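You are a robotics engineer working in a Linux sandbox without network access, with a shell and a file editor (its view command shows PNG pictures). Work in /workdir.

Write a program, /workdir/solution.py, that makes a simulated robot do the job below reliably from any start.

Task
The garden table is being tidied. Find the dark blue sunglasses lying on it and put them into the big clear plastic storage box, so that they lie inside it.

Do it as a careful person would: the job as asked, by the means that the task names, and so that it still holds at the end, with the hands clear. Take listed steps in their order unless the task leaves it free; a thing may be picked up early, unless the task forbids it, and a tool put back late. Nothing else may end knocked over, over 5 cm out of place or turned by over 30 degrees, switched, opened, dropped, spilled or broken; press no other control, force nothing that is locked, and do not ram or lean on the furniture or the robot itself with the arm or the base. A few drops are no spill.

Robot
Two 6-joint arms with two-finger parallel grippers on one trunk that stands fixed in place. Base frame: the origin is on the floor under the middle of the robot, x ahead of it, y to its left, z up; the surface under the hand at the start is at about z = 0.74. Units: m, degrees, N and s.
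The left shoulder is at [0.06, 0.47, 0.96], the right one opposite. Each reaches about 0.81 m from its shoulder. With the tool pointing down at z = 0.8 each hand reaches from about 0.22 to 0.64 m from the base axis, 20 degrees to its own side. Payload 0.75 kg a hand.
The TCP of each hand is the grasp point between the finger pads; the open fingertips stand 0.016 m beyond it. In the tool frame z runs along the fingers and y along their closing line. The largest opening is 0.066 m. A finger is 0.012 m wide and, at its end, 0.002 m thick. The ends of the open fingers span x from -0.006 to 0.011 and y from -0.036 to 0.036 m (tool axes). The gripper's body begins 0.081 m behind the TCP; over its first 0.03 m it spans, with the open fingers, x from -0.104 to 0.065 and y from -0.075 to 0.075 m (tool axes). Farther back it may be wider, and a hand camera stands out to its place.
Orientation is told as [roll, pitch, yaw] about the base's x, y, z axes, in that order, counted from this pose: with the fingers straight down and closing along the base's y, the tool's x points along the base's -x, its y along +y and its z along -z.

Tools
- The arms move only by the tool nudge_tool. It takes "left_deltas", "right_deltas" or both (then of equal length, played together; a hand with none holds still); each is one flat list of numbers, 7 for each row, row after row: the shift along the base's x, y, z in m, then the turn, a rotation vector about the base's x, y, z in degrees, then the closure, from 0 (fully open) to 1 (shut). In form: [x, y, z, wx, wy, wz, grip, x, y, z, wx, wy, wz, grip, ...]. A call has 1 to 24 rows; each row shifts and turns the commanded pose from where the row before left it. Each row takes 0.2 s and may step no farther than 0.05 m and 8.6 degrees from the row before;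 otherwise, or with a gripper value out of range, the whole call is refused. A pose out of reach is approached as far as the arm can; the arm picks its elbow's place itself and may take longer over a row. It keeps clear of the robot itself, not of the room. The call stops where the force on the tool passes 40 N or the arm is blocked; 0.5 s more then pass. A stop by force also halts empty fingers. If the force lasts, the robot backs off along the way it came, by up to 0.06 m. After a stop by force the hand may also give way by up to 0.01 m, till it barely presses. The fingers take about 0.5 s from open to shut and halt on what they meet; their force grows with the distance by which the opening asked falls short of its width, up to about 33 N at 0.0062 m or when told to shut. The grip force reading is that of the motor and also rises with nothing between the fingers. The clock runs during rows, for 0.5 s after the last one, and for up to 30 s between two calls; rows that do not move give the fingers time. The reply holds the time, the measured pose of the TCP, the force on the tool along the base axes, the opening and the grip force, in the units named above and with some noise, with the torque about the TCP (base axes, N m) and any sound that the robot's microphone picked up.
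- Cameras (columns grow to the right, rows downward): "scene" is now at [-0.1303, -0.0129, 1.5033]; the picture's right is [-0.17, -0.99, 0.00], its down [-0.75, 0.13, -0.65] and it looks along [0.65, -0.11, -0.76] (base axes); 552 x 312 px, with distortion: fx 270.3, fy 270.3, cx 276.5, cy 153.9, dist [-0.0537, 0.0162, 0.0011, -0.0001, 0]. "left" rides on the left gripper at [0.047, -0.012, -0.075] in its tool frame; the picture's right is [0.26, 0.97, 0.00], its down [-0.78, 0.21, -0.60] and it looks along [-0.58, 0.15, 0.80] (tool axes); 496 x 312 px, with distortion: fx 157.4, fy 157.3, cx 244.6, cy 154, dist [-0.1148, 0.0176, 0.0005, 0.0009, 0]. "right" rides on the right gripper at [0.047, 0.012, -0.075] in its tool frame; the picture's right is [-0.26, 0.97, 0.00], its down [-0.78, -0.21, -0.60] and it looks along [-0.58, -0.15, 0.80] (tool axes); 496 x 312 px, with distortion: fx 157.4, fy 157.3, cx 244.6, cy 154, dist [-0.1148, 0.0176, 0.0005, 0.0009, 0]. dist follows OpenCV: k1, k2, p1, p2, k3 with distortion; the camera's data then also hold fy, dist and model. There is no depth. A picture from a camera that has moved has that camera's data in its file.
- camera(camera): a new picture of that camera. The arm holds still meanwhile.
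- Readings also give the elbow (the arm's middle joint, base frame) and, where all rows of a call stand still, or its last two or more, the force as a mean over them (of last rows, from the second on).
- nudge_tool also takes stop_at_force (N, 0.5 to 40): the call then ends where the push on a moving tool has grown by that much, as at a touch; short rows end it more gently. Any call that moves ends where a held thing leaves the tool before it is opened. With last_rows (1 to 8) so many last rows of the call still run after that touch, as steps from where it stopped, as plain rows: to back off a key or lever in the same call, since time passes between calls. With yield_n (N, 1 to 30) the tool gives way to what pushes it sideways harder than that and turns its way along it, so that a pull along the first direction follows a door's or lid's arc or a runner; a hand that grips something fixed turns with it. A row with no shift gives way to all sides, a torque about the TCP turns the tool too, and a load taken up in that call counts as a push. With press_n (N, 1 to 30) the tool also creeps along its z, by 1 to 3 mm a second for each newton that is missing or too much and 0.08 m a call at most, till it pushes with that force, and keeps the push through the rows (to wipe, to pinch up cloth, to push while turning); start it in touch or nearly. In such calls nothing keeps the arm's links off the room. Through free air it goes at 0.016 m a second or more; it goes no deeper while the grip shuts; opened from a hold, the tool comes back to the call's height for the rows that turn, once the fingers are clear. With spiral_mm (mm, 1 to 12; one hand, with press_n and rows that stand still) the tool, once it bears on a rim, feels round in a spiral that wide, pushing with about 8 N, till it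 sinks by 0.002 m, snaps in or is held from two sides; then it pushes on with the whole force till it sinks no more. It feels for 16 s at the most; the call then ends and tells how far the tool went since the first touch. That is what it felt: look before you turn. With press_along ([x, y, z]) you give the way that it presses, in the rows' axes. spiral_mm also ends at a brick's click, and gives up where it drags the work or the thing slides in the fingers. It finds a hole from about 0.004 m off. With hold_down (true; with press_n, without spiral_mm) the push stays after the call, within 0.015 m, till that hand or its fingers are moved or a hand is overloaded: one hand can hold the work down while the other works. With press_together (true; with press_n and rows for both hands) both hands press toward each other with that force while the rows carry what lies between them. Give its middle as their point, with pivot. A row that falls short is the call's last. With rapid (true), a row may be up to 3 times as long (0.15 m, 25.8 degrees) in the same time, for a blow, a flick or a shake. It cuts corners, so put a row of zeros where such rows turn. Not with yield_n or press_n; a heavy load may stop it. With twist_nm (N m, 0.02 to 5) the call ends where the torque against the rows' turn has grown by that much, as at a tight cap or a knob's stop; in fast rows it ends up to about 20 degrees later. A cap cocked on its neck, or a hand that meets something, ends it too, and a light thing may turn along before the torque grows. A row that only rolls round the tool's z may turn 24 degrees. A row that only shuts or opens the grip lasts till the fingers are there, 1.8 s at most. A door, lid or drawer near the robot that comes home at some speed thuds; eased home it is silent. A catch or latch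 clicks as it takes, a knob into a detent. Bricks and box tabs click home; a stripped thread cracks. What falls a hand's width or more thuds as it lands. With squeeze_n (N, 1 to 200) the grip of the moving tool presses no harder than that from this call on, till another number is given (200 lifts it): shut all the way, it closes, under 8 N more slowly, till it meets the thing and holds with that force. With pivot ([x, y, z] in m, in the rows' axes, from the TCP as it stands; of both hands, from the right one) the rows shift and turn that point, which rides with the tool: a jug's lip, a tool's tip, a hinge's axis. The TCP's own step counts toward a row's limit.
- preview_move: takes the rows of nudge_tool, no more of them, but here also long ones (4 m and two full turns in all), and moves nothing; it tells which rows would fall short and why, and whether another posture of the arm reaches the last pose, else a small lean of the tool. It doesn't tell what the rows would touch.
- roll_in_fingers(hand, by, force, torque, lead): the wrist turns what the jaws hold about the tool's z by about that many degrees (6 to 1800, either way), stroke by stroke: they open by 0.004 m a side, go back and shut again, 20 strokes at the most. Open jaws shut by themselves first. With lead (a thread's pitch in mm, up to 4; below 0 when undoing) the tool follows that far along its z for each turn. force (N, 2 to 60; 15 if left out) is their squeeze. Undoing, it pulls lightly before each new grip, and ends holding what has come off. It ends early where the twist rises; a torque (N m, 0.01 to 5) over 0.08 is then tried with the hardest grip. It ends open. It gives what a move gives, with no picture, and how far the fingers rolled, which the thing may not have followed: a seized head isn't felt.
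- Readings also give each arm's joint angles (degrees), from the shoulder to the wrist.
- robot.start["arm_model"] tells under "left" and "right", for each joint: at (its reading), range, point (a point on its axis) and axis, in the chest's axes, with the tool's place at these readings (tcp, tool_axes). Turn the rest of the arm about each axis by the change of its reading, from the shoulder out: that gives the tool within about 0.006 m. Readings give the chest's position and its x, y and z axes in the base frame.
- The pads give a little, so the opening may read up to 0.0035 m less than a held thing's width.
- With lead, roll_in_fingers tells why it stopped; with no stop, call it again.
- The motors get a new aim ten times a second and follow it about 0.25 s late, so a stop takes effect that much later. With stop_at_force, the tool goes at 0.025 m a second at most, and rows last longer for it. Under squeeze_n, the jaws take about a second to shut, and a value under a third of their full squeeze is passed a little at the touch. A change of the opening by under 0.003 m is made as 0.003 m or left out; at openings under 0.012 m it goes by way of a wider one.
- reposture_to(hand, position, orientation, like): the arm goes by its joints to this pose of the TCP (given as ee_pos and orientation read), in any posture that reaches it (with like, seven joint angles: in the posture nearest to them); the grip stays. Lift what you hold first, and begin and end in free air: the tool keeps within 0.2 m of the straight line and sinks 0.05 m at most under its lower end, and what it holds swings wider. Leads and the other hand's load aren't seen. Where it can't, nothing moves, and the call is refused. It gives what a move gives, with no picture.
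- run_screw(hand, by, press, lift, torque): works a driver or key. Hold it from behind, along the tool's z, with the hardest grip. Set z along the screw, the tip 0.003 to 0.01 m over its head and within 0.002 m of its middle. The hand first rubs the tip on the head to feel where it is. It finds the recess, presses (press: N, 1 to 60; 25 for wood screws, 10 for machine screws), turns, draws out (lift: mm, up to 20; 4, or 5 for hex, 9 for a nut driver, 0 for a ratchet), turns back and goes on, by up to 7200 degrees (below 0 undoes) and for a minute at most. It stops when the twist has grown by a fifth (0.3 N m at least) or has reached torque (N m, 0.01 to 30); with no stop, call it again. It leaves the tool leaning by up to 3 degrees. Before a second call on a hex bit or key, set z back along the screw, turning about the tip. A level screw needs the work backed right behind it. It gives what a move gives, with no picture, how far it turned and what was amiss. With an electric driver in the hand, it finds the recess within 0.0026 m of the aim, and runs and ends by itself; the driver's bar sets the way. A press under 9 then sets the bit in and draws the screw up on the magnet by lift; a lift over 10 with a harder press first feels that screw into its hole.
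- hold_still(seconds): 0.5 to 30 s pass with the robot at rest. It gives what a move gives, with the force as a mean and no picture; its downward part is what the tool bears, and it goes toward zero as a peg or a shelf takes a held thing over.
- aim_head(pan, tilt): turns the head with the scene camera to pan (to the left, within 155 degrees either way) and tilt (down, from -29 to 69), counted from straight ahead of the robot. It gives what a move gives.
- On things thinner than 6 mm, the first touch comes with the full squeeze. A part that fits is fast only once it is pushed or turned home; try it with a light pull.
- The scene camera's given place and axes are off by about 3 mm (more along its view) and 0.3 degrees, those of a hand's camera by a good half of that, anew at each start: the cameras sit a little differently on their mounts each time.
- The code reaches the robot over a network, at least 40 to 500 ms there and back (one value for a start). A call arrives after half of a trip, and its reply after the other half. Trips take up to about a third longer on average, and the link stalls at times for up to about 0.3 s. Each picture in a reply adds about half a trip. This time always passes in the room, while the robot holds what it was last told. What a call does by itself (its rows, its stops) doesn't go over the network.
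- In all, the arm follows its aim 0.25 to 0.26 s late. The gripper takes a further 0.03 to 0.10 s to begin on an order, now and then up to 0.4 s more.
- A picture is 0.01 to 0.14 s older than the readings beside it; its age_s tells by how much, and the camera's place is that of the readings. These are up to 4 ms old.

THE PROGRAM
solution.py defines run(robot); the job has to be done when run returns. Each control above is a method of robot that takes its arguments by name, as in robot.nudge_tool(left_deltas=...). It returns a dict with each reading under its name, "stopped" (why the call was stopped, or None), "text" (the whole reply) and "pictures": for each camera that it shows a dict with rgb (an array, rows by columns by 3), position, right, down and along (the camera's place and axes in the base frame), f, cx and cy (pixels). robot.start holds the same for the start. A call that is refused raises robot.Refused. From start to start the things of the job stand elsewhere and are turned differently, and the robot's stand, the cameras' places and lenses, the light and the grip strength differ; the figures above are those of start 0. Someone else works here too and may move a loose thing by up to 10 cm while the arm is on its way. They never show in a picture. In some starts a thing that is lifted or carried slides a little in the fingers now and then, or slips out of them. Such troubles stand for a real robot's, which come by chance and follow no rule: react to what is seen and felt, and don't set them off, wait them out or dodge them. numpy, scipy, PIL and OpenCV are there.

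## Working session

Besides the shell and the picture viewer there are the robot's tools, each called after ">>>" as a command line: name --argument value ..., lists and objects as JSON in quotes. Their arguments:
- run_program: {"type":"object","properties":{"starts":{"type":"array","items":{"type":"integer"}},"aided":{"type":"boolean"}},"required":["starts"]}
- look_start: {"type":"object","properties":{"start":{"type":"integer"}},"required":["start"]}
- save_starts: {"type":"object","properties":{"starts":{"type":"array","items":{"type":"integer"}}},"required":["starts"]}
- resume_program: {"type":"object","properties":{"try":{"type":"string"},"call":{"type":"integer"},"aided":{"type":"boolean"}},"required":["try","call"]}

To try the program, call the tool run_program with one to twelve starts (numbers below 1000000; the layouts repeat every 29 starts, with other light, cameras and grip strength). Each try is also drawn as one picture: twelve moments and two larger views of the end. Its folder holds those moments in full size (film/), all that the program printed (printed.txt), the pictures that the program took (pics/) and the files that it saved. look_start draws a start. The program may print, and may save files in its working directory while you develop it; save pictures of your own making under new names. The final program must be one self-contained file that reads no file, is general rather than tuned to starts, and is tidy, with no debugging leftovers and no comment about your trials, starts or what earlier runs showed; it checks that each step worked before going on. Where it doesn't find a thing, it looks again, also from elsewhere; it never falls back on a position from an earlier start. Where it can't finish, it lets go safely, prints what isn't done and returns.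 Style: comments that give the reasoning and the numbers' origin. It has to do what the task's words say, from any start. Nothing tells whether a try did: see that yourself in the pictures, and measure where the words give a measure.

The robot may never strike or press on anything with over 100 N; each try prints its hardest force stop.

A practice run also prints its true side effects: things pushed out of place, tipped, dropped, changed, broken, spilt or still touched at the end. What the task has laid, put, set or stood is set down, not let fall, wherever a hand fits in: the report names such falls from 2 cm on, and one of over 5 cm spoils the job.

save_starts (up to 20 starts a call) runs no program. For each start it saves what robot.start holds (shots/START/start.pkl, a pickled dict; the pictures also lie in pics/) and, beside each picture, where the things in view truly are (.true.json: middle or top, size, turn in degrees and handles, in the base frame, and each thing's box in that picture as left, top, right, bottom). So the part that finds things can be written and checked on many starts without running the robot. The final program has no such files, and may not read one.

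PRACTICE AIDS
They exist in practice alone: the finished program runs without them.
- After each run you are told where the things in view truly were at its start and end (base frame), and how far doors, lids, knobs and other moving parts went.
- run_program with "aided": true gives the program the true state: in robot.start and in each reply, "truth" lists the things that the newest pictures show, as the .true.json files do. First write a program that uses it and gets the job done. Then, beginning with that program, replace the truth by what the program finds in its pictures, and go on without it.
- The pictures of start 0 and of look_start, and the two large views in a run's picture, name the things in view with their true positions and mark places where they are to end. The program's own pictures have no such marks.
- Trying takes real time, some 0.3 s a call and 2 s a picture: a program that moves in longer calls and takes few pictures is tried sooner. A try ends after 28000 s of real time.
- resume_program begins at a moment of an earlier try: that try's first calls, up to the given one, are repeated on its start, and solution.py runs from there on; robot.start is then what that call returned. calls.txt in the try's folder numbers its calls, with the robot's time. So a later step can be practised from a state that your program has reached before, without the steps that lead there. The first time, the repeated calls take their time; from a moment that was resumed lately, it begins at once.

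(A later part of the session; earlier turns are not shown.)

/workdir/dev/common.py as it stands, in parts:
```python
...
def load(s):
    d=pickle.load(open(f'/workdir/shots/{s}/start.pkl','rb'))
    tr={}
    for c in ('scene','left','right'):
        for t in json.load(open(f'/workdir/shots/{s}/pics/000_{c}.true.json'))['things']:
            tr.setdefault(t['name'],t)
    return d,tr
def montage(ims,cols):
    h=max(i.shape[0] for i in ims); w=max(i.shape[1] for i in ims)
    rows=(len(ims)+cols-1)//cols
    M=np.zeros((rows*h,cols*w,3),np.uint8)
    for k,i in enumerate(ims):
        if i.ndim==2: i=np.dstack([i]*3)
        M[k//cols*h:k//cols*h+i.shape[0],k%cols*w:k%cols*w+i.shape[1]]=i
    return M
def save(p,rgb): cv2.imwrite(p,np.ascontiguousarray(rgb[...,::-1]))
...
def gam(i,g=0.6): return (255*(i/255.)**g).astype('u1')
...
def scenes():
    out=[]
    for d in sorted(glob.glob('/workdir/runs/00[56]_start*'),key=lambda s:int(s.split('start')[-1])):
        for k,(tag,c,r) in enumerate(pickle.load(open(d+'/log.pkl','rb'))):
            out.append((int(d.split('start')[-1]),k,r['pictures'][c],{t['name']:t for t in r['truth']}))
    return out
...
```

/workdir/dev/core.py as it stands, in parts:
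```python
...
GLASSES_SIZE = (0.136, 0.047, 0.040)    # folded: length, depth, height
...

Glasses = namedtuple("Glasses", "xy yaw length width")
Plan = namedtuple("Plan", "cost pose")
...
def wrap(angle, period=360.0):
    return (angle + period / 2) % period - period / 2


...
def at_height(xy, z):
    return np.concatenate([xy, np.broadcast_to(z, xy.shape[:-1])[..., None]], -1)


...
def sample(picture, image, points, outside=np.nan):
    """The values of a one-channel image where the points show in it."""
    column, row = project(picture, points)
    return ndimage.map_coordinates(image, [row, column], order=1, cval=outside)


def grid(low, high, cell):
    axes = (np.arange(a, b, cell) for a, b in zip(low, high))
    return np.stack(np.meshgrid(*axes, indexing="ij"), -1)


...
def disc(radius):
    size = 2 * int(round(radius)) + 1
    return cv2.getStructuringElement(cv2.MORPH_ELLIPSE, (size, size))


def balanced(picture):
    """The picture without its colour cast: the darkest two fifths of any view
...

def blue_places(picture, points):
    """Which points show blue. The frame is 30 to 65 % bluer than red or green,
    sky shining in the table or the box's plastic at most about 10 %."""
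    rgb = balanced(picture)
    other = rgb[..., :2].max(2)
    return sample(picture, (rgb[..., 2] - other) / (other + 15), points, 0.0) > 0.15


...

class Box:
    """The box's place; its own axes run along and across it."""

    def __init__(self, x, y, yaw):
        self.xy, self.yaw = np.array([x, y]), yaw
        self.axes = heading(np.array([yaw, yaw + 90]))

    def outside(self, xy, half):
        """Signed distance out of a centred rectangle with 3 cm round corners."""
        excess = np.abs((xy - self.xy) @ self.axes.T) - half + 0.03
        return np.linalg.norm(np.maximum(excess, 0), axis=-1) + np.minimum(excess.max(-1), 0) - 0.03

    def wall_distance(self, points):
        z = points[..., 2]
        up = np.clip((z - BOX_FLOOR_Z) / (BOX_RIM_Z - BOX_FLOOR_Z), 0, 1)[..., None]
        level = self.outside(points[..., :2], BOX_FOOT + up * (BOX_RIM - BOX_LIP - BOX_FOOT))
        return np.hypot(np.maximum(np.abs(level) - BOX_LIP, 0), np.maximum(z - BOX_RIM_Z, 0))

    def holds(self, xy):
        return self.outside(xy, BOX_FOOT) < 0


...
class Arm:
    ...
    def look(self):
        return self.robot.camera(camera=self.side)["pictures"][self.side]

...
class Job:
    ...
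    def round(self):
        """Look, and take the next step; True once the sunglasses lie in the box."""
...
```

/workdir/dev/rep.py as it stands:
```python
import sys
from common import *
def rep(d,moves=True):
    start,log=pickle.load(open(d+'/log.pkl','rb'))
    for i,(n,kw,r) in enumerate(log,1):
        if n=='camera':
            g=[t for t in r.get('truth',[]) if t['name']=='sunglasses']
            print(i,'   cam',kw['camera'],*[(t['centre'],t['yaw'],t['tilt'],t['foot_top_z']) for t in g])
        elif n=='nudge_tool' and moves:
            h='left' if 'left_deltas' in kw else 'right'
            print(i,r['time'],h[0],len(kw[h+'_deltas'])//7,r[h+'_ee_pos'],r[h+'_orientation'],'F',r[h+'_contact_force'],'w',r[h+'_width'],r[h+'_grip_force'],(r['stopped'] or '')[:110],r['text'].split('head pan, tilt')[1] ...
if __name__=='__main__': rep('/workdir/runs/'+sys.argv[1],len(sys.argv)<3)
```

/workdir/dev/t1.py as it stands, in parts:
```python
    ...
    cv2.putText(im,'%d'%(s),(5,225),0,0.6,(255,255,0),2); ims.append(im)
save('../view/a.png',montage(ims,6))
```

>>> run_program --starts '[0,30,31,32,33,34]' --aided true

```text
start 0: the program ran to its end; ended at 141 s after 81 calls; force stops 0; side effects: none; picture: runs/008_start0/film.png
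truly, at the start (base frame, m): sunglasses middle [0.546, -0.362, 0.76], turned -45.0 degrees; clear storage box middle [0.609, 0.159, 0.821], turned 129.0 degrees; screwdriver middle [0.714, -0.187, 0.867], turned 138.0 degrees; screwdriver middle [0.704, -0.158, 0.867], turned 135.0 degrees; screwdriver middle [0.745, -0.175, 0.867], turned 134.0 degrees; screwdriver middle [0.736, -0.145, 0.867], turned 137.0 degrees; rechargeable table lamp middle [0.721, -0.038, 0.983], turned 135.0 degrees; tall glass middle [0.725, -0.166, 0.821], turned 135.0 degrees
truly, at the end (base frame, m): sunglasses middle [0.527, 0.11, 0.77], turned 109.0 degrees; clear storage box middle [0.609, 0.159, 0.821], turned 129.0 degrees
truly, parts that move: table lamp switch turns from 0 (shut) to 52 (open) degrees: -0 at the start, -0 to -0 on the way, -0 at the end
options [(np.float64(inf), 'left', False), (np.float64(3.2), 'right', True)]
stage 0.11 held -0.0004 along -0.0140 across 0.0012 turn 2.8 size 0.137 0.044
stage 0.05 held -0.0004 along 0.0551 across -0.0285 turn -0.6 size 0.139 0.037
options [(np.float64(inf), 'left', False), (np.float64(3.2), 'right', True)]
stage 0.11 held -0.0006 along -0.0006 across -0.0071 turn -0.9 size 0.137 0.042
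stage 0.05 held -0.0023 along 0.0021 across -0.0002 turn 0.0 size 0.136 0.039
stage 0.02 held 0.0016 along 0.0011 across -0.0002 turn 0.0 size 0.136 0.037
grip held 0.0008 width 0.0402
set beyond 0.005 held 0.0026
set beyond 0.012 held 0.0074
options [(np.float64(0.0), 'left', False)]
Setback: the sunglasses are not under the hand
options [(np.float64(0.1), 'left', False)]
Setback: the sunglasses are not under the hand
options [(np.float64(0.1), 'left', False)]
Setback: the sunglasses are not under the hand
options [(np.float64(0.0), 'left', False)]
stage 0.11 held -0.0032 along 0.0261 across 0.0085 turn 6.3 size 0.181 0.051
stage 0.05 held -0.0062 along -0.0047 across 0.0008 turn 0.2 size 0.162 0.051
stage 0.02 held 0.0012 along -0.0092 across 0.0019 turn -1.0 size 0.136 0.049
grip held 0.0044 width 0.0421
box [0.604 0.168] 38.4 (array([0.601, 0.166]), np.float64(38.7))
set beyond 0.005 held 0.0050
in box Glasses(xy=array([0.53052808, 0.10358759]), yaw=113.02549362182617, length=0.14219111633300782, width=0.046419185638427736)
The sunglasses lie in the box.

start 30: the program ran to its end; ended at 157 s after 90 calls; force stops 0; side effects: none; picture: runs/008_start30/film.png
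truly, at the start (base frame, m): sunglasses middle [0.425, -0.126, 0.76], turned 151.0 degrees; clear storage box middle [0.68, 0.23, 0.821], turned 129.0 degrees
truly, at the end (base frame, m): sunglasses middle [0.618, 0.186, 0.77], turned -33.0 degrees; clear storage box middle [0.676, 0.233, 0.821], turned 128.0 degrees
truly, parts that move: table lamp switch turns from 0 (shut) to 52 (open) degrees: -0 at the start, -0 to -0 on the way, -0 at the end
options [(np.float64(inf), 'left', False), (np.float64(2.1), 'right', True)]
stage 0.11 held 0.0010 along 0.0038 across -0.0101 turn -6.2 size 0.137 0.049
stage 0.05 held -0.0003 along 0.0017 across 0.0041 turn 3.4 size 0.137 0.045
stage 0.02 held -0.0009 along 0.0008 across 0.0010 turn 0.2 size 0.136 0.043
grip held 0.0014 width 0.0409
set beyond 0.005 held 0.0037
set beyond 0.012 held 0.0073
options [(np.float64(0.0), 'left', False)]
stage 0.11 held -0.0064 along 0.0100 across -0.0044 turn -4.9 size 0.146 0.045
stage 0.05 held -0.0016 along 0.0008 across -0.0028 turn -0.4 size 0.145 0.041
Setback: the sunglasses are not under the hand
options [(np.float64(0.0), 'left', False)]
stage 0.11 held -0.0058 along 0.0100 across -0.0051 turn -5.8 size 0.146 0.045
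stage 0.05 held -0.0017 along 0.0005 across -0.0032 turn -0.6 size 0.144 0.041
stage 0.02 held 0.0008 along -0.0022 across -0.0034 turn 30.7 size 0.125 0.093
options [(np.float64(0.5), 'left', False)]
stage 0.11 held -0.0052 along 0.0071 across -0.0040 turn -28.4 size 0.151 0.044
options [(np.float64(0.2), 'left', False)]
stage 0.11 held -0.0028 along -0.0044 across 0.0068 turn -0.5 size 0.147 0.044
stage 0.05 held 0.0002 along -0.0006 across -0.0050 turn -1.8 size 0.145 0.043
stage 0.02 held 0.0000 along 0.0016 across 0.0212 turn 4.2 size 0.145 0.081
Setback: the sunglasses keep changing place
options [(np.float64(0.0), 'left', False)]
stage 0.11 held -0.0063 along 0.0098 across -0.0050 turn -5.3 size 0.146 0.045
stage 0.05 held -0.0008 along 0.0003 across -0.0019 turn 0.2 size 0.144 0.041
stage 0.02 held 0.0007 along 0.0032 across -0.0021 turn -0.2 size 0.142 0.038
grip held -0.0001 width 0.0392
box [0.683 0.235] 37.9 (array([0.685, 0.235]), np.float64(38.1))
set beyond 0.005 held 0.0015
set beyond 0.012 held 0.0068
in box Glasses(xy=array([0.61561523, 0.17861255]), yaw=143.1301040649414, length=0.1341000213623047, width=0.04200000762939453)
The sunglasses lie in the box.

start 31: the program ran to its end; ended at 78 s after 54 calls; force stops 0; side effects: none; picture: runs/008_start31/film.png
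truly, at the start (base frame, m): sunglasses middle [0.463, -0.214, 0.76], turned 90.0 degrees; clear storage box middle [0.609, 0.159, 0.821], turned 129.0 degrees; screwdriver middle [0.704, -0.158, 0.867], turned 135.0 degrees; screwdriver middle [0.714, -0.187, 0.867], turned 138.0 degrees; rechargeable table lamp middle [0.721, -0.038, 0.983], turned 135.0 degrees
truly, at the end (base frame, m): sunglasses middle [0.532, 0.105, 0.77], turned -61.0 degrees; clear storage box middle [0.605, 0.162, 0.821], turned 128.0 degrees
options [(np.float64(inf), 'left', False), (np.float64(3.3), 'right', True)]
stage 0.11 held -0.0005 along 0.0018 across 0.0068 turn -4.4 size 0.140 0.048
stage 0.05 held 0.0008 along 0.0037 across 0.0045 turn 4.4 size 0.141 0.050
stage 0.02 held -0.0005 along 0.0030 across 0.0013 turn -1.5 size 0.137 0.043
grip held -0.0004 width 0.0414
set beyond 0.005 held 0.0027
set beyond 0.012 held 0.0043
options [(np.float64(0.0), 'left', False)]
stage 0.11 held -0.0015 along -0.0007 across 0.0041 turn 9.4 size 0.158 0.065
stage 0.05 held -0.0013 along 0.0088 across -0.0013 turn -6.6 size 0.143 0.045
stage 0.02 held -0.0039 along 0.0012 across -0.0009 turn -4.6 size 0.143 0.035
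grip held 0.0000 width 0.04
box [0.603 0.164] 38.8 (array([0.606, 0.164]), np.float64(38.9))
set beyond 0.005 held 0.0034
set beyond 0.012 held 0.0074
in box Glasses(xy=array([0.52685504, 0.10119185]), yaw=117.09555625915527, length=0.1375433349609375, width=0.04155181503295898)
The sunglasses lie in the box.

start 32: the program ran to its end; ended at 105 s after 68 calls; force stops 0; side effects: none; picture: runs/008_start32/film.png
truly, at the start (base frame, m): sunglasses middle [0.509, -0.425, 0.76], turned 155.0 degrees; clear storage box middle [0.609, 0.159, 0.821], turned 129.0 degrees; screwdriver middle [0.704, -0.158, 0.867], turned 135.0 degrees; screwdriver middle [0.714, -0.187, 0.867], turned 138.0 degrees; screwdriver middle [0.736, -0.145, 0.867], turned 137.0 degrees; screwdriver middle [0.745, -0.175, 0.867], turned 134.0 degrees; rechargeable table lamp middle [0.721, -0.038, 0.983], turned 135.0 degrees
truly, at the end (base frame, m): sunglasses middle [0.538, 0.095, 0.77], turned 143.0 degrees; clear storage box middle [0.609, 0.159, 0.821], turned 129.0 degrees
truly, parts that move: table lamp switch turns from 0 (shut) to 52 (open) degrees: -0 at the start, -0 to -0 on the way, -0 at the end
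options [(np.float64(inf), 'left', False), (np.float64(3.6), 'right', True)]
stage 0.11 held -0.0003 along 0.0040 across 0.0029 turn 1.8 size 0.140 0.045
stage 0.05 held 0.0002 along 0.0001 across 0.0015 turn -1.2 size 0.139 0.041
stage 0.02 held -0.0007 along 0.0030 across 0.0016 turn -0.0 size 0.138 0.037
grip held -0.0024 width 0.0396
set beyond 0.005 held 0.0025
set beyond 0.012 held 0.0046
options [(np.float64(0.1), 'left', False)]
stage 0.11 held -0.0054 along 0.0109 across 0.0046 turn -3.2 size 0.175 0.054
Setback: the sunglasses are not under the hand
options [(np.float64(0.1), 'left', False)]
Setback: the sunglasses are not under the hand
options [(np.float64(0.1), 'left', False)]
stage 0.11 held -0.0063 along -0.0053 across 0.0039 turn -2.9 size 0.142 0.054
stage 0.05 held 0.0004 along 0.0128 across 0.0005 turn -0.2 size 0.164 0.057
stage 0.02 held -0.0001 along -0.0135 across 0.0069 turn -0.7 size 0.129 0.047
grip held 0.0046 width 0.0403
box [0.605 0.16 ] 38.6 (array([0.604, 0.16 ]), np.float64(38.4))
set beyond 0.005 held 0.0062
in box Glasses(xy=array([0.53361633, 0.09873546]), yaw=137.04540634155273, length=0.13087019348144532, width=0.042058666229248046)
The sunglasses lie in the box.

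start 33: the program ran to its end; ended at 92 s after 59 calls; force stops 0; side effects: none; picture: runs/008_start33/film.png
truly, at the start (base frame, m): sunglasses middle [0.433, -0.35, 0.76], turned -103.0 degrees; clear storage box middle [0.609, 0.159, 0.821], turned 129.0 degrees; screwdriver middle [0.704, -0.158, 0.867], turned 135.0 degrees; screwdriver middle [0.714, -0.187, 0.867], turned 138.0 degrees; rechargeable table lamp middle [0.721, -0.038, 0.983], turned 135.0 degrees
truly, at the end (base frame, m): sunglasses middle [0.544, 0.111, 0.77], turned -35.0 degrees; clear storage box middle [0.609, 0.159, 0.821], turned 129.0 degrees
truly, parts that move: table lamp switch turns from 0 (shut) to 52 (open) degrees: -0 at the start, -0 to -0 on the way, -0 at the end
options [(np.float64(inf), 'left', False), (np.float64(3.1), 'right', True)]
stage 0.11 held -0.0027 along -0.0010 across -0.0159 turn -4.3 size 0.141 0.043
stage 0.05 held -0.0006 along -0.0146 across -0.0463 turn -4.5 size 0.139 0.037
options [(np.float64(inf), 'left', False), (np.float64(3.1), 'right', True)]
stage 0.11 held -0.0014 along -0.0013 across -0.0097 turn -0.3 size 0.139 0.044
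stage 0.05 held -0.0008 along -0.0007 across 0.0017 turn -1.6 size 0.139 0.040
stage 0.02 held 0.0002 along 0.0005 across 0.0013 turn -0.3 size 0.137 0.037
grip held 0.0001 width 0.04
set beyond 0.005 held 0.0026
set beyond 0.012 held 0.0047
options [(np.float64(0.0), 'left', False)]
stage 0.11 held -0.0019 along -0.0012 across 0.0050 turn 0.0 size 0.139 0.045
stage 0.05 held -0.0026 along 0.0018 across 0.0019 turn 2.8 size 0.138 0.042
stage 0.02 held 0.0000 along 0.0008 across 0.0030 turn 6.0 size 0.137 0.050
grip held -0.0006 width 0.0406
box [0.605 0.167] 38.2 (array([0.648, 0.202]), np.float64(41.7))
set beyond 0.005 held 0.0041
in box Glasses(xy=array([0.53852075, 0.11215938]), yaw=145.92280197143555, length=0.131039306640625, width=0.04209628295898438)
The sunglasses lie in the box.

start 34: the program ran to its end; ended at 107 s after 70 calls; force stops 1, the hardest at 54 N; side effects: none; picture: runs/008_start34/film.png
truly, at the start (base frame, m): sunglasses middle [0.467, -0.198, 0.76], turned 45.0 degrees; clear storage box middle [0.609, 0.159, 0.821], turned 129.0 degrees; screwdriver middle [0.704, -0.158, 0.867], turned 135.0 degrees; screwdriver middle [0.714, -0.187, 0.867], turned 138.0 degrees; rechargeable table lamp middle [0.721, -0.038, 0.983], turned 135.0 degrees
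truly, at the end (base frame, m): sunglasses middle [0.54, 0.098, 0.77], turned 147.0 degrees; clear storage box middle [0.608, 0.16, 0.821], turned 129.0 degrees
truly, parts that move: table lamp switch turns from 0 (shut) to 52 (open) degrees: -0 at the start, -0 to -0 on the way, -0 at the end
options [(np.float64(inf), 'left', False), (np.float64(4.0), 'right', True)]
stage 0.11 held -0.0009 along 0.0080 across -0.0021 turn 2.9 size 0.134 0.050
stage 0.05 held -0.0046 along 0.0010 across -0.0011 turn -0.4 size 0.135 0.046
stage 0.02 held 0.0005 along -0.0011 across -0.0002 turn -0.1 size 0.133 0.044
grip held -0.0003 width 0.0402
set beyond 0.005 held 0.0021
set beyond 0.012 held 0.0057
Setback: stopped in row 1 (right hand): the force on the tool passed its limit at 54 N (the readings are from after the stop); the commanded pose is now the measured one
options [(np.float64(0.1), 'left', False)]
stage 0.11 held -0.0035 along 0.0103 across 0.0039 turn -4.0 size 0.172 0.053
stage 0.05 held -0.0022 along -0.0148 across 0.0043 turn -0.5 size 0.140 0.048
stage 0.02 held 0.0044 along 0.0026 across 0.0009 turn -0.8 size 0.143 0.047
grip held -0.0051 width 0.0413
box [0.606 0.162] 37.9 (array([0.601, 0.158]), np.float64(38.1))
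set beyond 0.005 held -0.0008
set beyond 0.012 held 0.0059
in box Glasses(xy=array([0.76612299, 0.06092752]), yaw=90.0, length=0.147, width=0.051)
in box Glasses(xy=array([0.53170111, 0.10414685]), yaw=138.5763702392578, length=0.13205970764160158, width=0.04154985046386719)
The sunglasses lie in the box.
```

```bash
cd /workdir/dev && python rep.py 008_start34 | sed -n 14,32p; echo; python rep.py 008_start31 | tail -16; cat > v2.py <<'EOF'
from common import *
import core as K, sys
# usage: run:call ...
ims=[]
for a in sys.argv[1:]:
    d,i=a.split(':'); start,log=pickle.load(open(f'../runs/{d}/log.pkl','rb'))
    p=list(log[int(i)-1][2]['pictures'].values())[0]
    rgb=K.balanced(p); other=rgb[...,:2].max(2); b=(rgb[...,2]-other)/(other+15)
    im=gam(p['rgb']); cv2.putText(im,a,(5,20),0,0.6,(255,255,0),2); ims.append(im)
    ims.append(cv2.applyColorMap(np.clip(b/.5*255,0,255).astype('u1'),cv2.COLORMAP_JET)[...,::-1])
save('../view/a.png',montage(ims,4))
EOF
python rep.py 008_start0 x | tail -14;  python rep.py 008_start30 x | tail -22; python rep.py 008_start34 x | tail -12
```

```text
15 22.4 r 4 [0.4672, -0.1981, 0.8001] [1.3, -7.8, 42.4] F [-3.0, -1.0, -8.5] w 0.0402 7.8  []
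16 25.1 r 10 [0.303, -0.0696, 0.8209] [1.2, -10.1, 89.6] F [-9.2, -12.7, 1.1] w 0.0402 8.1  []
17 26.2 r 2 [0.3025, -0.0699, 0.8048] [1.0, -10.4, 90.2] F [2.2, 3.9, 4.7] w 0.0402 7.8  []
18 27.9 r 5 [0.3047, -0.0653, 0.7622] [1.1, -10.4, 89.7] F [-6.8, -12.4, 11.6] w 0.0402 7.6  []
19 29.1 r 2 [0.3067, -0.0604, 0.7589] [0.9, -10.6, 89.1] F [-10.8, -20.5, 20.1] w 0.0394 8.7  []
20    cam right ([0.306, -0.07, 0.76], 98.0, 1, [0.739, 0.78])
21 30.3 r 1 [0.3007, -0.0584, 0.7598] [1.6, -10.3, 89.0] F [0.9, 4.0, 0.0] w 0.0608 0.0 stopped in row 1 (right hand): the force on the tool passed its limit at 54 N (the readings are from after the 
22 31.8 r 4 [0.3004, -0.0652, 0.7887] [1.9, -9.7, 89.2] F [8.2, 13.9, -8.4] w 0.0659 0.1  ['stops so far: 1, the hardest at 54 N']
23 33.5 r 5 [0.3029, -0.0951, 0.9785] [2.2, -9.3, 89.2] F [-1.4, -0.3, -8.0] w 0.0659 0.0  ['stops so far: 1, the hardest at 54 N']
24 36.9 r 13 [0.2806, -0.4667, 1.0653] [0.5, 0.0, -0.4] F [0.5, 0.0, -8.1] w 0.0659 0.1  ['stops so far: 1, the hardest at 54 N']
25    cam scene ([0.306, -0.07, 0.76], 98.0, 1, [0.739, 0.78])
26 41.8 l 16 [0.2989, -0.0316, 0.903] [-0.7, -14.2, -81.8] F [1.2, -1.0, 5.7] w 0.0659 0.0  ['stops so far: 1, the hardest at 54 N']
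27 43.3 l 4 [0.2961, -0.0406, 0.8678] [-0.9, -13.7, -82.0] F [-5.7, 12.4, 2.2] w 0.0659 0.0  ['stops so far: 1, the hardest at 54 N']
28    cam left ([0.306, -0.07, 0.76], 98.0, 1, [0.739, 0.78])
29 45.8 l 7 [0.3058, -0.0675, 0.8111] [-0.9, -13.6, -85.6] F [-9.6, 20.2, 2.8] w 0.0659 0.1  ['stops so far: 1, the hardest at 54 N']
30    cam left ([0.306, -0.07, 0.76], 98.0, 1, [0.739, 0.78])
31 47.5 l 3 [0.3074, -0.0657, 0.7887] [-1.0, -14.3, -86.5] F [1.1, -3.4, 5.9] w 0.0659 0.1  ['stops so far: 1, the hardest at 54 N']
32    cam left ([0.306, -0.07, 0.76], 98.0, 1, [0.739, 0.78])
33 49.2 l 3 [0.3091, -0.0656, 0.7599] [-1.3, -13.7, -87.1] F [-9.5, 17.4, 5.5] w 0.0659 0.1  ['stops so far: 1, the hardest at 54 N']

39 58.1 l 5 [0.2954, -0.0371, 0.9505] [-2.5, -7.1, -86.7] F [-0.2, -0.9, -8.5] w 0.0397 9.2  []
40 60.8 l 10 [0.5037, 0.1576, 0.9968] [-1.6, -14.1, -66.1] F [-18.3, 11.2, -7.5] w 0.0397 8.9  []
41    cam scene ([0.505, 0.164, 0.991], -61.0, 6, [0.964, 1.019])
42    cam left ([0.505, 0.164, 0.992], -61.0, 6, [0.964, 1.019])
43 63.5 l 7 [0.5204, 0.1283, 0.8732] [-1.4, -14.6, -65.9] F [-3.9, 3.9, 3.5] w 0.0397 9.2  []
44 65.0 l 5 [0.5234, 0.1159, 0.807] [-1.8, -14.2, -65.9] F [-17.5, 12.0, 2.4] w 0.0397 9.5  []
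45 66.6 l 5 [0.5349, 0.0962, 0.7736] [-1.5, -14.8, -66.1] F [-20.9, 14.8, 7.6] w 0.0395 8.3  []
46 67.6 l 2 [0.537, 0.0944, 0.7708] [-1.0, -15.7, -66.1] F [10.7, -7.2, 9.6] w 0.0397 9.7  []
47    cam left ([0.537, 0.1, 0.77], -60.0, 1, [0.749, 0.79])
48 70.0 l 1 [0.5371, 0.0943, 0.7705] [-0.9, -15.8, -66.1] F [7.6, -4.8, -0.2] w 0.066 0.0  []
49 71.6 l 5 [0.5212, 0.1115, 0.7952] [-2.5, -13.3, -65.9] F [21.4, -15.2, -7.0] w 0.066 0.1  []
50 72.8 l 3 [0.5147, 0.1326, 0.8776] [-2.5, -13.5, -65.7] F [20.2, -14.6, -3.1] w 0.066 0.1  []
51    cam left ([0.532, 0.105, 0.77], -61.0, 1, [0.749, 0.79])
52 74.3 l 4 [0.509, 0.1431, 0.9125] [-3.0, -12.7, -65.9] F [-0.7, -0.2, -9.1] w 0.066 0.1  []
53 75.1 l 1 [0.5054, 0.1498, 0.9507] [-2.9, -12.9, -65.9] F [-0.6, -0.7, -7.2] w 0.066 0.0  []
54 77.9 l 11 [0.2829, 0.4705, 1.0512] [-1.0, 0.5, -0.2] F [12.0, 0.1, 4.4] w 0.066 0.0  []
37    cam left ([0.314, -0.061, 0.76], 100.0, 1, [0.739, 0.78])
41    cam scene ([0.314, -0.061, 0.76], 100.0, 1, [0.739, 0.78])
44    cam left ([0.314, -0.061, 0.76], 100.0, 1, [0.739, 0.78])
48    cam scene ([0.314, -0.061, 0.76], 100.0, 1, [0.739, 0.78])
51    cam left ([0.314, -0.061, 0.76], 100.0, 1, [0.739, 0.78])
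55    cam scene ([0.314, -0.061, 0.76], 100.0, 1, [0.739, 0.78])
58    cam left ([0.314, -0.061, 0.76], 100.0, 1, [0.739, 0.78])
60    cam left ([0.314, -0.061, 0.76], 100.0, 1, [0.739, 0.78])
62    cam left ([0.314, -0.061, 0.76], 100.0, 1, [0.739, 0.78])
65    cam left ([0.314, -0.061, 0.76], 99.0, 1, [0.739, 0.78])
69    cam scene ([0.499, 0.173, 0.993], 110.0, 4, [0.968, 1.018])
70    cam left ([0.499, 0.173, 0.993], 110.0, 4, [0.968, 1.018])
74    cam left ([0.528, 0.109, 0.77], 109.0, 1, [0.749, 0.79])
78    cam left ([0.527, 0.11, 0.77], 109.0, 1, [0.749, 0.79])
21    cam right ([0.36, -0.064, 0.76], -47.0, 1, [0.739, 0.78])
27    cam scene ([0.36, -0.064, 0.76], -47.0, 1, [0.739, 0.78])
30    cam left ([0.36, -0.064, 0.76], -47.0, 1, [0.739, 0.78])
32    cam left ([0.36, -0.064, 0.76], -47.0, 1, [0.739, 0.78])
34    cam left ([0.36, -0.064, 0.76], -47.0, 1, [0.739, 0.78])
38    cam scene ([0.36, -0.064, 0.76], -47.0, 1, [0.739, 0.78])
41    cam left ([0.36, -0.064, 0.76], -47.0, 1, [0.739, 0.78])
43    cam left ([0.36, -0.064, 0.76], -47.0, 1, [0.739, 0.78])
45    cam left ([0.36, -0.064, 0.76], -47.0, 1, [0.739, 0.78])
50    cam left ([0.36, -0.064, 0.76], -47.0, 1, [0.739, 0.78])
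55    cam left ([0.36, -0.064, 0.76], -47.0, 1, [0.739, 0.78])
57    cam left ([0.36, -0.064, 0.76], -47.0, 1, [0.739, 0.78])
59    cam left ([0.36, -0.064, 0.76], -47.0, 1, [0.739, 0.78])
63    cam scene ([0.36, -0.064, 0.76], -47.0, 1, [0.739, 0.78])
66    cam left ([0.36, -0.064, 0.76], -47.0, 1, [0.739, 0.78])
68    cam left ([0.36, -0.064, 0.76], -47.0, 1, [0.739, 0.78])
70    cam left ([0.36, -0.064, 0.76], -47.0, 1, [0.739, 0.78])
73    cam left ([0.356, -0.067, 0.76], -49.0, 0, [0.74, 0.78])
77    cam scene ([0.548, 0.234, 0.991], -33.0, 8, [0.961, 1.02])
78    cam left ([0.548, 0.234, 0.991], -33.0, 8, [0.961, 1.02])
83    cam left ([0.622, 0.181, 0.77], -32.0, 1, [0.749, 0.79])
87    cam left ([0.618, 0.186, 0.77], -33.0, 1, [0.749, 0.79])
39    cam scene ([0.486, 0.139, 0.996], 147.0, 2, [0.974, 1.019])
40    cam left ([0.486, 0.139, 0.996], 147.0, 2, [0.974, 1.019])
45    cam left ([0.541, 0.098, 0.77], 147.0, 1, [0.749, 0.79])
49    cam left ([0.54, 0.098, 0.77], 147.0, 1, [0.749, 0.79])
53    cam scene ([0.54, 0.098, 0.77], 147.0, 1, [0.749, 0.79])
55    cam scene ([0.54, 0.098, 0.77], 147.0, 1, [0.749, 0.79])
57    cam scene ([0.54, 0.098, 0.77], 147.0, 1, [0.749, 0.79])
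59    cam left ([0.54, 0.098, 0.77], 147.0, 1, [0.749, 0.79])
61    cam left ([0.54, 0.098, 0.77], 147.0, 1, [0.749, 0.79])
64    cam right ([0.54, 0.098, 0.77], 147.0, 1, [0.749, 0.79])
66    cam right ([0.54, 0.098, 0.77], 147.0, 1, [0.749, 0.79])
69    cam left ([0.54, 0.098, 0.77], 147.0, 1, [0.749, 0.79])
```

```bash
cd /workdir/dev && python v2.py 008_start0:37 008_start0:60 008_start30:34 008_start30:45 008_start34:20 008_start34:49
```

```text
(no output)
```

View /workdir/view/a.png

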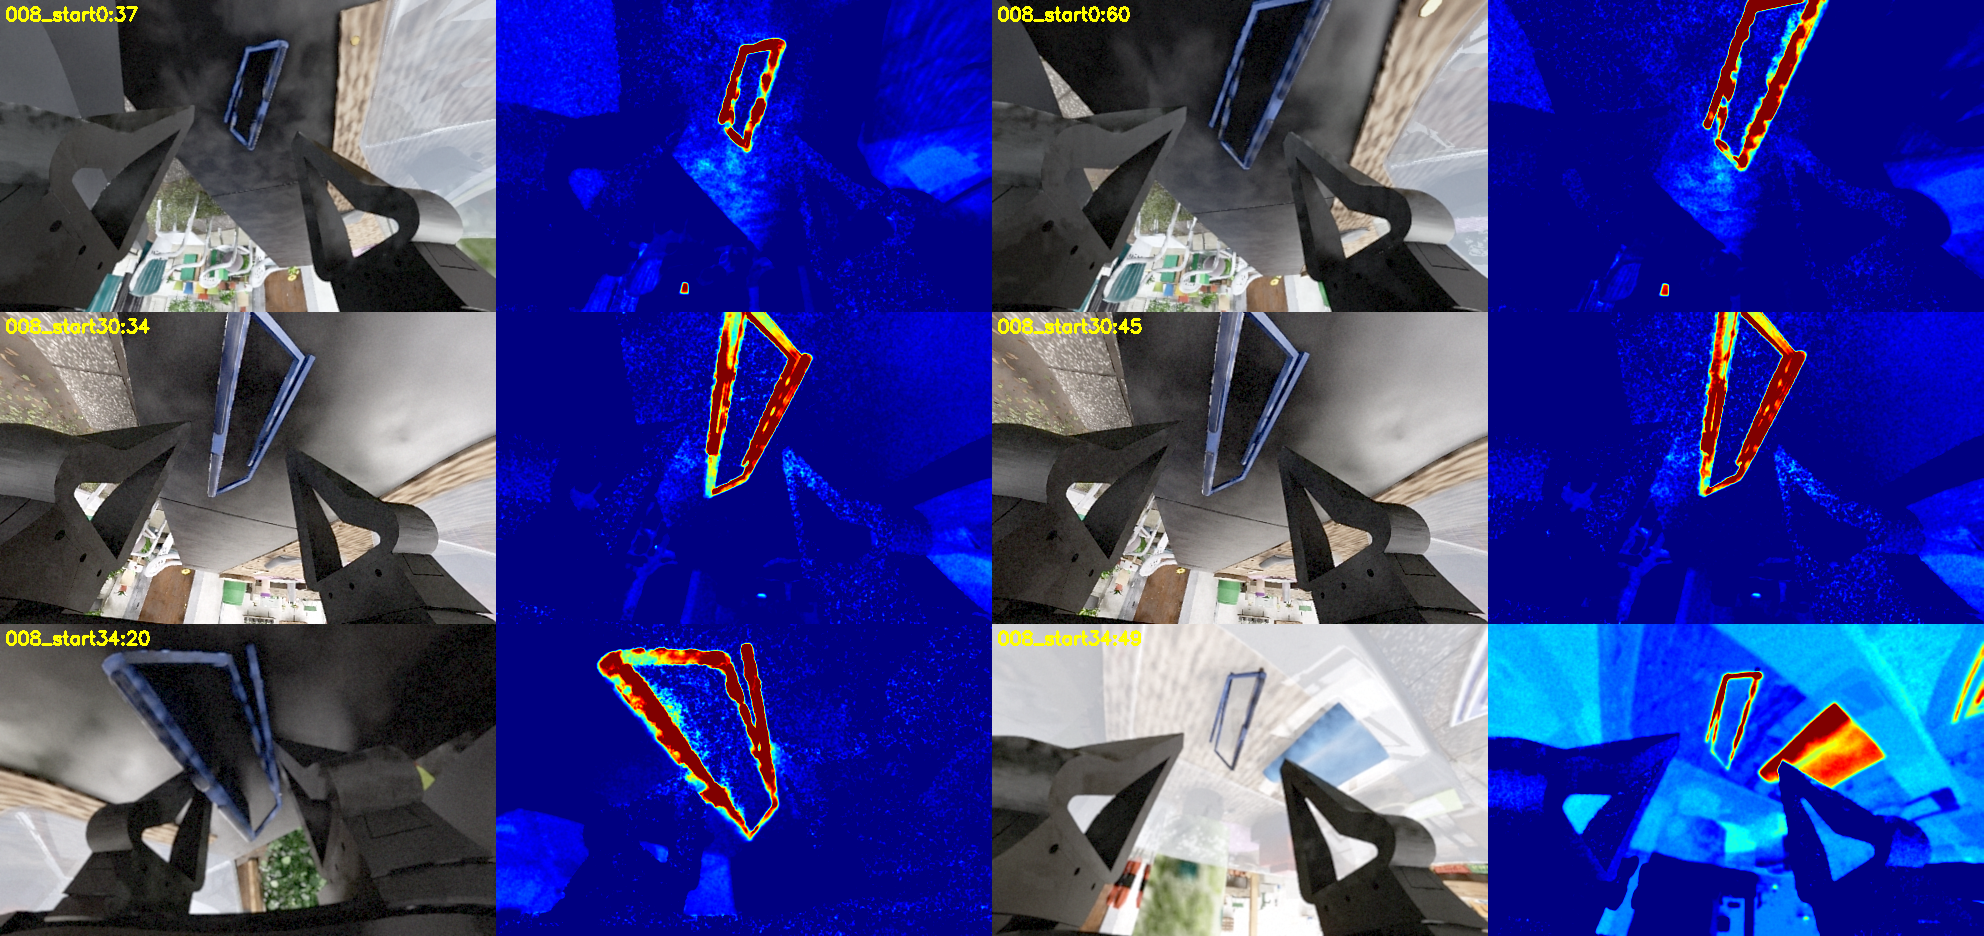

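```bash
cd /workdir/dev && cat > edit2.py <<'EOF'
s=open('core.py').read()
a=s.index('def blue_places'); b=s.index('class Box:')
s=s[:a]+'''def blue_shapes(xy, blue, cell):
    """The shapes in a top-view mask that have about the sunglasses' size."""
    blue = blue.astype(np.uint8)
    # Solid blue twice as wide as the sunglasses is something else, like cloth.
    solid = cv2.morphologyEx(blue, cv2.MORPH_OPEN, disc(GLASSES_SIZE[1] / cell))
    blue[cv2.dilate(solid, disc(0.025 / cell)) > 0] = 0
    # Specks of under half a cm2 are grain.
    labels = ndimage.label(blue, np.ones((3, 3)))[0]
    blue[np.bincount(labels.ravel())[labels] * cell ** 2 < 0.00005] = 0
    # Highlights break the outline; pieces up to 3 cm apart belong together.
    labels, count = ndimage.label(cv2.dilate(blue, disc(0.015 / cell)))
    for label in range(1, count + 1):
        points = xy[(labels == label) & (blue > 0)]
        if len(points) * cell ** 2 < 0.0012:        # the bars alone cover about 30 cm2
            continue
        centre, (length, width), yaw = cv2.minAreaRect((1000 * points).astype(np.float32))
        if length < width:
            length, width, yaw = width, length, yaw + 90
        length, width = length / 1000, width / 1000
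        # A slanting view adds up to their height; a finger may hide an end.
        if 0.095 < length < 0.185 and 0.02 < width < min(0.1, 0.8 * length):
            misfit = np.hypot((length - GLASSES_SIZE[0]) / 0.01, (width - GLASSES_SIZE[1]) / 0.02)
            yield Glasses(np.array(centre) / 1000, yaw, misfit, length, width)


def find_glasses(picture, low, high, surface_z, cell):
    """What may be the sunglasses between two corners, the best fit first.

    The picture is laid onto the plane of the frame's upper bars, where the
    folded sunglasses are an oblong outline, whichever side they rest on. Close
    up the frame is over 40 % bluer than red or green; from afar its thin bars
    blur down toward the 10 to 20 % of sky shining in the table or the box.
    """
    xy = grid(low, high, cell)
    rgb = balanced(picture)
    other = rgb[..., :2].max(2)
    blueness = sample(picture, (rgb[..., 2] - other) / (other + 15), at_height(xy, surface_z + 0.032), 0.0)
    found = [shape for level in LEVELS for shape in blue_shapes(xy, blueness > level, cell)]
    return sorted(found, key=lambda shape: shape.misfit)


'''+s[b:]
s=s.replace('"xy yaw length width")','"xy yaw misfit length width")\nLEVELS = (0.15, 0.22, 0.32)')
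open('core.py','w').write(s)
EOF
python edit2.py && cat > t4.py <<'EOF'
from common import *
import core as K, sys
data=[]
for s,k,p,tr in scenes(): data.append((f's{s}.{k}','scene',p,tr['sunglasses']))
for d in sorted(glob.glob('../runs/00[7-9]_start*')+glob.glob('../runs/01*_start*')):
    try: start,log=pickle.load(open(d+'/log.pkl','rb'))
    except Exception: continue
    w={'left':.066,'right':.066}
    for i,(n,kw,r) in enumerate(log,1):
        for h in w: w[h]=r.get(h+'_width',w[h])
        if n=='camera':
            g=[t for t in r.get('truth',[]) if t['name']=='sunglasses']
            if g and min(w.values())>.06: data.append((d.split('/')[-1]+':%d'%i,kw['camera'],r['pictures'][kw['camera']],g[0]))
print(len(data))
for levels in eval(sys.argv[1]):
    K.LEVELS=levels; res={}
    for tag,c,p,t in data:
        xy=np.array(t['centre'][:2]); inbox=t['foot_top_z'][0]>.745; z=K.BOX_FLOOR_Z if inbox else K.TABLE_Z
        if c=='scene': G=K.find_glasses(p,(.12,-.8),(.9,.5),z,.003)
        else: G=K.find_glasses(p,xy-.25,xy+.25,z,.0015)
        near=[g for g in G if np.linalg.norm(g.xy-xy)<.06]; far=[g for g in G if np.linalg.norm(g.xy-xy)>=.06]
        R=res.setdefault((c=='scene',inbox),dict(miss=[],e=[],false=[]))
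        if far: R['false'].append((tag,far[0].xy.round(2).tolist(),round(far[0].misfit,1)))
        if not near: R['miss'].append(tag); continue
        g=near[0]; R['e'].append((np.linalg.norm(g.xy-xy)*1000,abs(K.wrap(g.yaw-t['yaw'],180)),abs(g.length-.136)*1000,g.misfit))
    print(levels)
    for k,R in res.items():
        e=np.array(R['e']) if R['e'] else np.zeros((1,4)); print('  head' if k[0] else '  hand','box' if k[1] else 'tab',len(e),'med',np.median(e,0).round(1),'max',e.max(0).round(1),'miss',len(R['miss']),R['miss'][:6],'false',len(R['false']),R['false'][:int(sys.argv[2])])
EOF
python t4.py "[(0.15,),(0.22,),(0.32,),(0.4,),(0.15,0.22,0.32)]" 3
```

```text
183
(0.15,)
  head tab 95 med [7.  1.8 8.3 1.5] max [28.2 18.6 40.5  4.1] miss 1 ['s7.2'] false 2 [('s12.0', [0.6, 0.18], np.float64(0.4)), ('s12.2', [0.6, 0.17], np.float64(0.5))]
  hand tab 71 med [6.8 4.3 5.  0.6] max [23.4  6.4 46.   4.6] miss 1 ['008_start0:44'] false 0 []
  hand box 9 med [7.9 2.4 5.  0.6] max [15.   8.5 13.5  1.9] miss 3 ['008_start34:49', '008_start34:61', '008_start34:64'] false 7 [('007_start11:26', [0.57, 0.34], np.float64(0.6)), ('008_start0:78', [0.71, 0.12], np.float64(1.3)), ('008_start31:51', [0.7, 0.12], np.float64(3.1))]
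  head box 1 med [0. 0. 0. 0.] max [0. 0. 0. 0.] miss 3 ['008_start34:53', '008_start34:55', '008_start34:57'] false 1 [('008_start34:57', [0.85, 0.14], np.float64(1.5))]
(0.22,)
  head tab 87 med [7.7 1.6 6.4 1.3] max [29.6 19.9 34.9  3.5] miss 9 ['s6.2', 's7.2', 's8.0', 's8.1', 's8.2', 's11.2'] false 23 [('s3.0', [0.61, 0.17], np.float64(0.6)), ('s3.1', [0.61, 0.17], np.float64(0.6)), ('s3.2', [0.6, 0.17], np.float64(0.9))]
  hand tab 72 med [7.3 3.8 3.4 0.5] max [23.3  8.5 44.1  4.4] miss 0 [] false 0 []
  hand box 9 med [9.2 3.6 8.7 0.9] max [24.5  7.8 35.9  3.6] miss 3 ['008_start34:61', '008_start34:64', '008_start34:66'] false 0 []
  head box 1 med [0. 0. 0. 0.] max [0. 0. 0. 0.] miss 3 ['008_start34:53', '008_start34:55', '008_start34:57'] false 0 []
(0.32,)
  head tab 73 med [8.2 1.8 8.7 1.5] max [31.3 20.  40.5  4.1] miss 23 ['s3.2', 's6.0', 's6.1', 's6.2', 's7.0', 's7.1'] false 33 [('s2.0', [0.6, 0.19], np.float64(1.0)), ('s2.1', [0.6, 0.19], np.float64(0.8)), ('s2.2', [0.6, 0.18], np.float64(1.1))]
  hand tab 71 med [7.9 3.7 3.7 0.6] max [22.5 10.8 40.3  4. ] miss 1 ['007_start11:12'] false 0 []
  hand box 2 med [7.1 4.  4.4 0.5] max [7.3 4.2 5.2 0.6] miss 10 ['007_start11:26', '008_start31:51', '008_start32:65', '008_start33:56', '008_start34:49', '008_start34:59'] false 2 [('007_start11:26', [0.62, 0.21], np.float64(1.5)), ('008_start31:51', [0.59, 0.18], np.float64(1.0))]
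  head box 1 med [0. 0. 0. 0.] max [0. 0. 0. 0.] miss 3 ['008_start34:53', '008_start34:55', '008_start34:57'] false 0 []
(0.4,)
  head tab 50 med [ 9.2  2.3 15.5  1.7] max [31.6 34.2 36.2  3.6] miss 46 ['s1.0', 's1.1', 's1.2', 's3.0', 's3.1', 's3.2'] false 22 [('s1.0', [0.68, 0.25], np.float64(1.5)), ('s1.1', [0.68, 0.25], np.float64(1.6)), ('s10.2', [0.64, 0.22], np.float64(1.1))]
  hand tab 64 med [8.5 4.  5.  0.6] max [23.6 10.9 35.4  3.6] miss 8 ['007_start11:7', '007_start11:9', '007_start11:12', '008_start32:11', '008_start33:7', '008_start33:9'] false 0 []
  hand box 1 med [0. 0. 0. 0.] max [0. 0. 0. 0.] miss 12 ['007_start11:26', '008_start0:78', '008_start30:87', '008_start31:51', '008_start32:65', '008_start33:56'] false 7 [('007_start11:26', [0.62, 0.21], np.float64(1.9)), ('008_start0:78', [0.59, 0.18], np.float64(1.0)), ('008_start30:87', [0.67, 0.24], np.float64(0.9))]
  head box 1 med [0. 0. 0. 0.] max [0. 0. 0. 0.] miss 3 ['008_start34:53', '008_start34:55', '008_start34:57'] false 1 [('008_start34:55', [0.59, 0.17], np.float64(0.9))]
(0.15, 0.22, 0.32)
  head tab 95 med [7.6 1.6 5.  0.9] max [28.2 19.9 40.5  4.1] miss 1 ['s7.2'] false 51 [('s2.0', [0.6, 0.19], np.float64(1.0)), ('s2.1', [0.6, 0.19], np.float64(0.8)), ('s2.2', [0.6, 0.18], np.float64(1.1))]
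  hand tab 72 med [7.  3.7 2.2 0.5] max [22.5  8.5 40.3  4. ] miss 0 [] false 0 []
  hand box 10 med [7.9 3.2 5.  0.6] max [15.   8.5 13.5  1.9] miss 2 ['008_start34:61', '008_start34:64'] false 7 [('007_start11:26', [0.57, 0.34], np.float64(0.6)), ('008_start0:78', [0.71, 0.12], np.float64(1.3)), ('008_start31:51', [0.59, 0.18], np.float64(1.0))]
  head box 1 med [0. 0. 0. 0.] max [0. 0. 0. 0.] miss 3 ['008_start34:53', '008_start34:55', '008_start34:57'] false 1 [('008_start34:57', [0.85, 0.14], np.float64(1.5))]
```

```bash
cd /workdir/dev && cat > edit3.py <<'EOF'
s=open('core.py').read()
s=s.replace('''    # Solid blue twice as wide as the sunglasses is something else, like cloth.
    solid = cv2.morphologyEx(blue, cv2.MORPH_OPEN, disc(GLASSES_SIZE[1] / cell))
    blue[cv2.dilate(solid, disc(0.025 / cell)) > 0] = 0
''','')
s=s.replace('''    found = [shape for level in LEVELS for shape in blue_shapes(xy, blueness > level, cell)]
''','''    # Blue that is far wider than the sunglasses is something else, like cloth.
    wide = cv2.morphologyEx(np.maximum(blueness, 0), cv2.MORPH_OPEN, disc(0.04 / cell))
    blueness -= WIDE[0] * cv2.dilate(wide, disc(WIDE[1] / cell))
    found = [shape for level in LEVELS for shape in blue_shapes(xy, blueness > level, cell)]
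''')
s=s.replace('LEVELS = (0.15, 0.22, 0.32)','LEVELS = (0.15, 0.22, 0.32)\nWIDE = (1, 0.01)')
open('core.py','w').write(s)
s=open('t4.py').read()
s=s.replace("for levels in eval(sys.argv[1]):\n    K.LEVELS=levels;","for levels in eval(sys.argv[1]):\n    K.LEVELS,K.WIDE=levels;")
open('t4.py','w').write(s)
EOF
python edit3.py; python t4.py "[((0.12,0.2,0.3),(1,0.005)),((0.12,0.2,0.3),(1,0.015)),((0.12,0.2,0.3),(1.3,0.015)),((0.08,0.13,0.2,0.3),(1.3,0.015)),((0.08,0.13,0.2,0.3),(1,0.015))]" 4 | sed 's/np.float64//g'
```

```text
183
((0.12, 0.2, 0.3), (1, 0.005))
  head tab 95 med [7.8 1.5 5.5 1. ] max [24.1 19.9 27.3  2.7] miss 1 ['s7.2'] false 95 [('s1.0', [0.68, 0.25], (0.8)), ('s1.1', [0.68, 0.25], (0.8)), ('s1.2', [0.68, 0.25], (0.6)), ('s2.0', [0.6, 0.19], (0.6))]
  hand tab 72 med [7.2 3.5 2.1 0.5] max [22.5  8.  39.2  3.9] miss 0 [] false 0 []
  hand box 10 med [8.5 4.  5.8 0.6] max [19.1  8.4 25.8  2.6] miss 2 ['008_start34:64', '008_start34:66'] false 8 [('007_start11:26', [0.62, 0.21], (1.2)), ('008_start30:87', [0.67, 0.24], (0.6)), ('008_start32:65', [0.59, 0.17], (1.3)), ('008_start33:56', [0.59, 0.18], (0.5))]
  head box 1 med [20.2  4.2 26.1  2.9] max [20.2  4.2 26.1  2.9] miss 2 ['008_start34:55', '008_start34:57'] false 3 [('008_start34:53', [0.6, 0.18], (0.7)), ('008_start34:55', [0.59, 0.18], (0.6)), ('008_start34:57', [0.6, 0.18], (0.8))]
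((0.12, 0.2, 0.3), (1, 0.015))
  head tab 95 med [7.8 1.5 5.5 1. ] max [24.1 19.9 27.3  2.7] miss 1 ['s7.2'] false 95 [('s1.0', [0.68, 0.25], (0.8)), ('s1.1', [0.68, 0.25], (0.9)), ('s1.2', [0.68, 0.25], (0.8)), ('s2.0', [0.6, 0.18], (0.7))]
  hand tab 72 med [7.2 3.3 2.1 0.5] max [22.5 10.4 39.2  3.9] miss 0 [] false 0 []
  hand box 10 med [7.7 3.2 6.  0.6] max [31.4  8.4 22.5  2.5] miss 2 ['008_start34:61', '008_start34:64'] false 7 [('007_start11:26', [0.62, 0.21], (1.2)), ('008_start30:87', [0.67, 0.24], (0.5)), ('008_start32:65', [0.59, 0.17], (1.3)), ('008_start33:56', [0.59, 0.18], (0.6))]
  head box 1 med [20.8  5.4 27.3  3. ] max [20.8  5.4 27.3  3. ] miss 2 ['008_start34:55', '008_start34:57'] false 3 [('008_start34:53', [0.6, 0.18], (0.7)), ('008_start34:55', [0.59, 0.17], (0.8)), ('008_start34:57', [0.59, 0.18], (1.0))]
((0.12, 0.2, 0.3), (1.3, 0.015))
  head tab 95 med [7.8 1.5 5.2 1. ] max [24.1 19.9 27.3  2.7] miss 1 ['s7.2'] false 69 [('s1.2', [0.68, 0.25], (2.0)), ('s2.0', [0.6, 0.19], (1.6)), ('s2.1', [0.6, 0.18], (1.6)), ('s2.2', [0.6, 0.18], (0.8))]
  hand tab 72 med [7.2 3.5 1.9 0.5] max [22.5 10.4 38.8  3.9] miss 0 [] false 0 []
  hand box 10 med [7.7 3.2 6.4 0.7] max [30.8  7.8 19.1  2.1] miss 2 ['008_start34:61', '008_start34:64'] false 6 [('007_start11:26', [0.62, 0.21], (1.3)), ('008_start0:78', [0.59, 0.18], (1.1)), ('008_start30:87', [0.67, 0.24], (0.5)), ('008_start32:65', [0.6, 0.17], (0.9))]
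  head box 1 med [21.   5.4 28.6  3.2] max [21.   5.4 28.6  3.2] miss 2 ['008_start34:55', '008_start34:57'] false 0 []
((0.08, 0.13, 0.2, 0.3), (1.3, 0.015))
  head tab 96 med [7.8 1.6 4.8 0.9] max [23.2 19.9 19.3  2.2] miss 0 [] false 87 [('s1.0', [0.68, 0.25], (1.4)), ('s1.1', [0.68, 0.25], (1.6)), ('s1.2', [0.68, 0.25], (1.1)), ('s2.0', [0.6, 0.18], (0.9))]
  hand tab 72 med [7.2 3.3 1.9 0.5] max [22.5 10.4 38.8  3.9] miss 0 [] false 1 [('007_start11:7', [0.6, 0.02], (1.3))]
  hand box 11 med [8.  3.9 6.2 0.7] max [31.1  7.9 19.5  2.1] miss 1 ['008_start34:64'] false 9 [('007_start11:26', [0.62, 0.21], (1.3)), ('008_start0:78', [0.59, 0.18], (1.1)), ('008_start30:87', [0.67, 0.24], (0.6)), ('008_start32:65', [0.6, 0.17], (0.9))]
  head box 2 med [12.1  3.6 15.8  1.8] max [20.9  6.4 24.6  2.7] miss 1 ['008_start34:57'] false 1 [('008_start34:55', [0.59, 0.17], (1.4))]
((0.08, 0.13, 0.2, 0.3), (1, 0.015))
  head tab 96 med [7.8 1.5 4.8 0.9] max [23.2 19.9 19.3  2.3] miss 0 [] false 96 [('s1.0', [0.68, 0.25], (1.0)), ('s1.1', [0.68, 0.25], (0.3)), ('s1.2', [0.68, 0.25], (1.0)), ('s2.0', [0.6, 0.18], (0.9))]
  hand tab 72 med [7.2 3.2 1.9 0.5] max [22.5 10.4 39.2  3.9] miss 0 [] false 1 [('007_start11:7', [0.6, 0.02], (1.3))]
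  hand box 11 med [7.7 5.  5.1 0.6] max [31.4  8.5 22.5  2.5] miss 1 ['008_start34:64'] false 9 [('007_start11:26', [0.62, 0.21], (1.2)), ('008_start30:87', [0.67, 0.24], (0.5)), ('008_start32:65', [0.59, 0.17], (1.3)), ('008_start33:56', [0.59, 0.18], (0.3))]
  head box 3 med [16.9  7.2 24.6  2.7] max [20.9 19.6 40.3  4.1] miss 0 [] false 3 [('008_start34:53', [0.59, 0.17], (0.9)), ('008_start34:55', [0.59, 0.17], (0.4)), ('008_start34:57', [0.59, 0.18], (1.1))]
```

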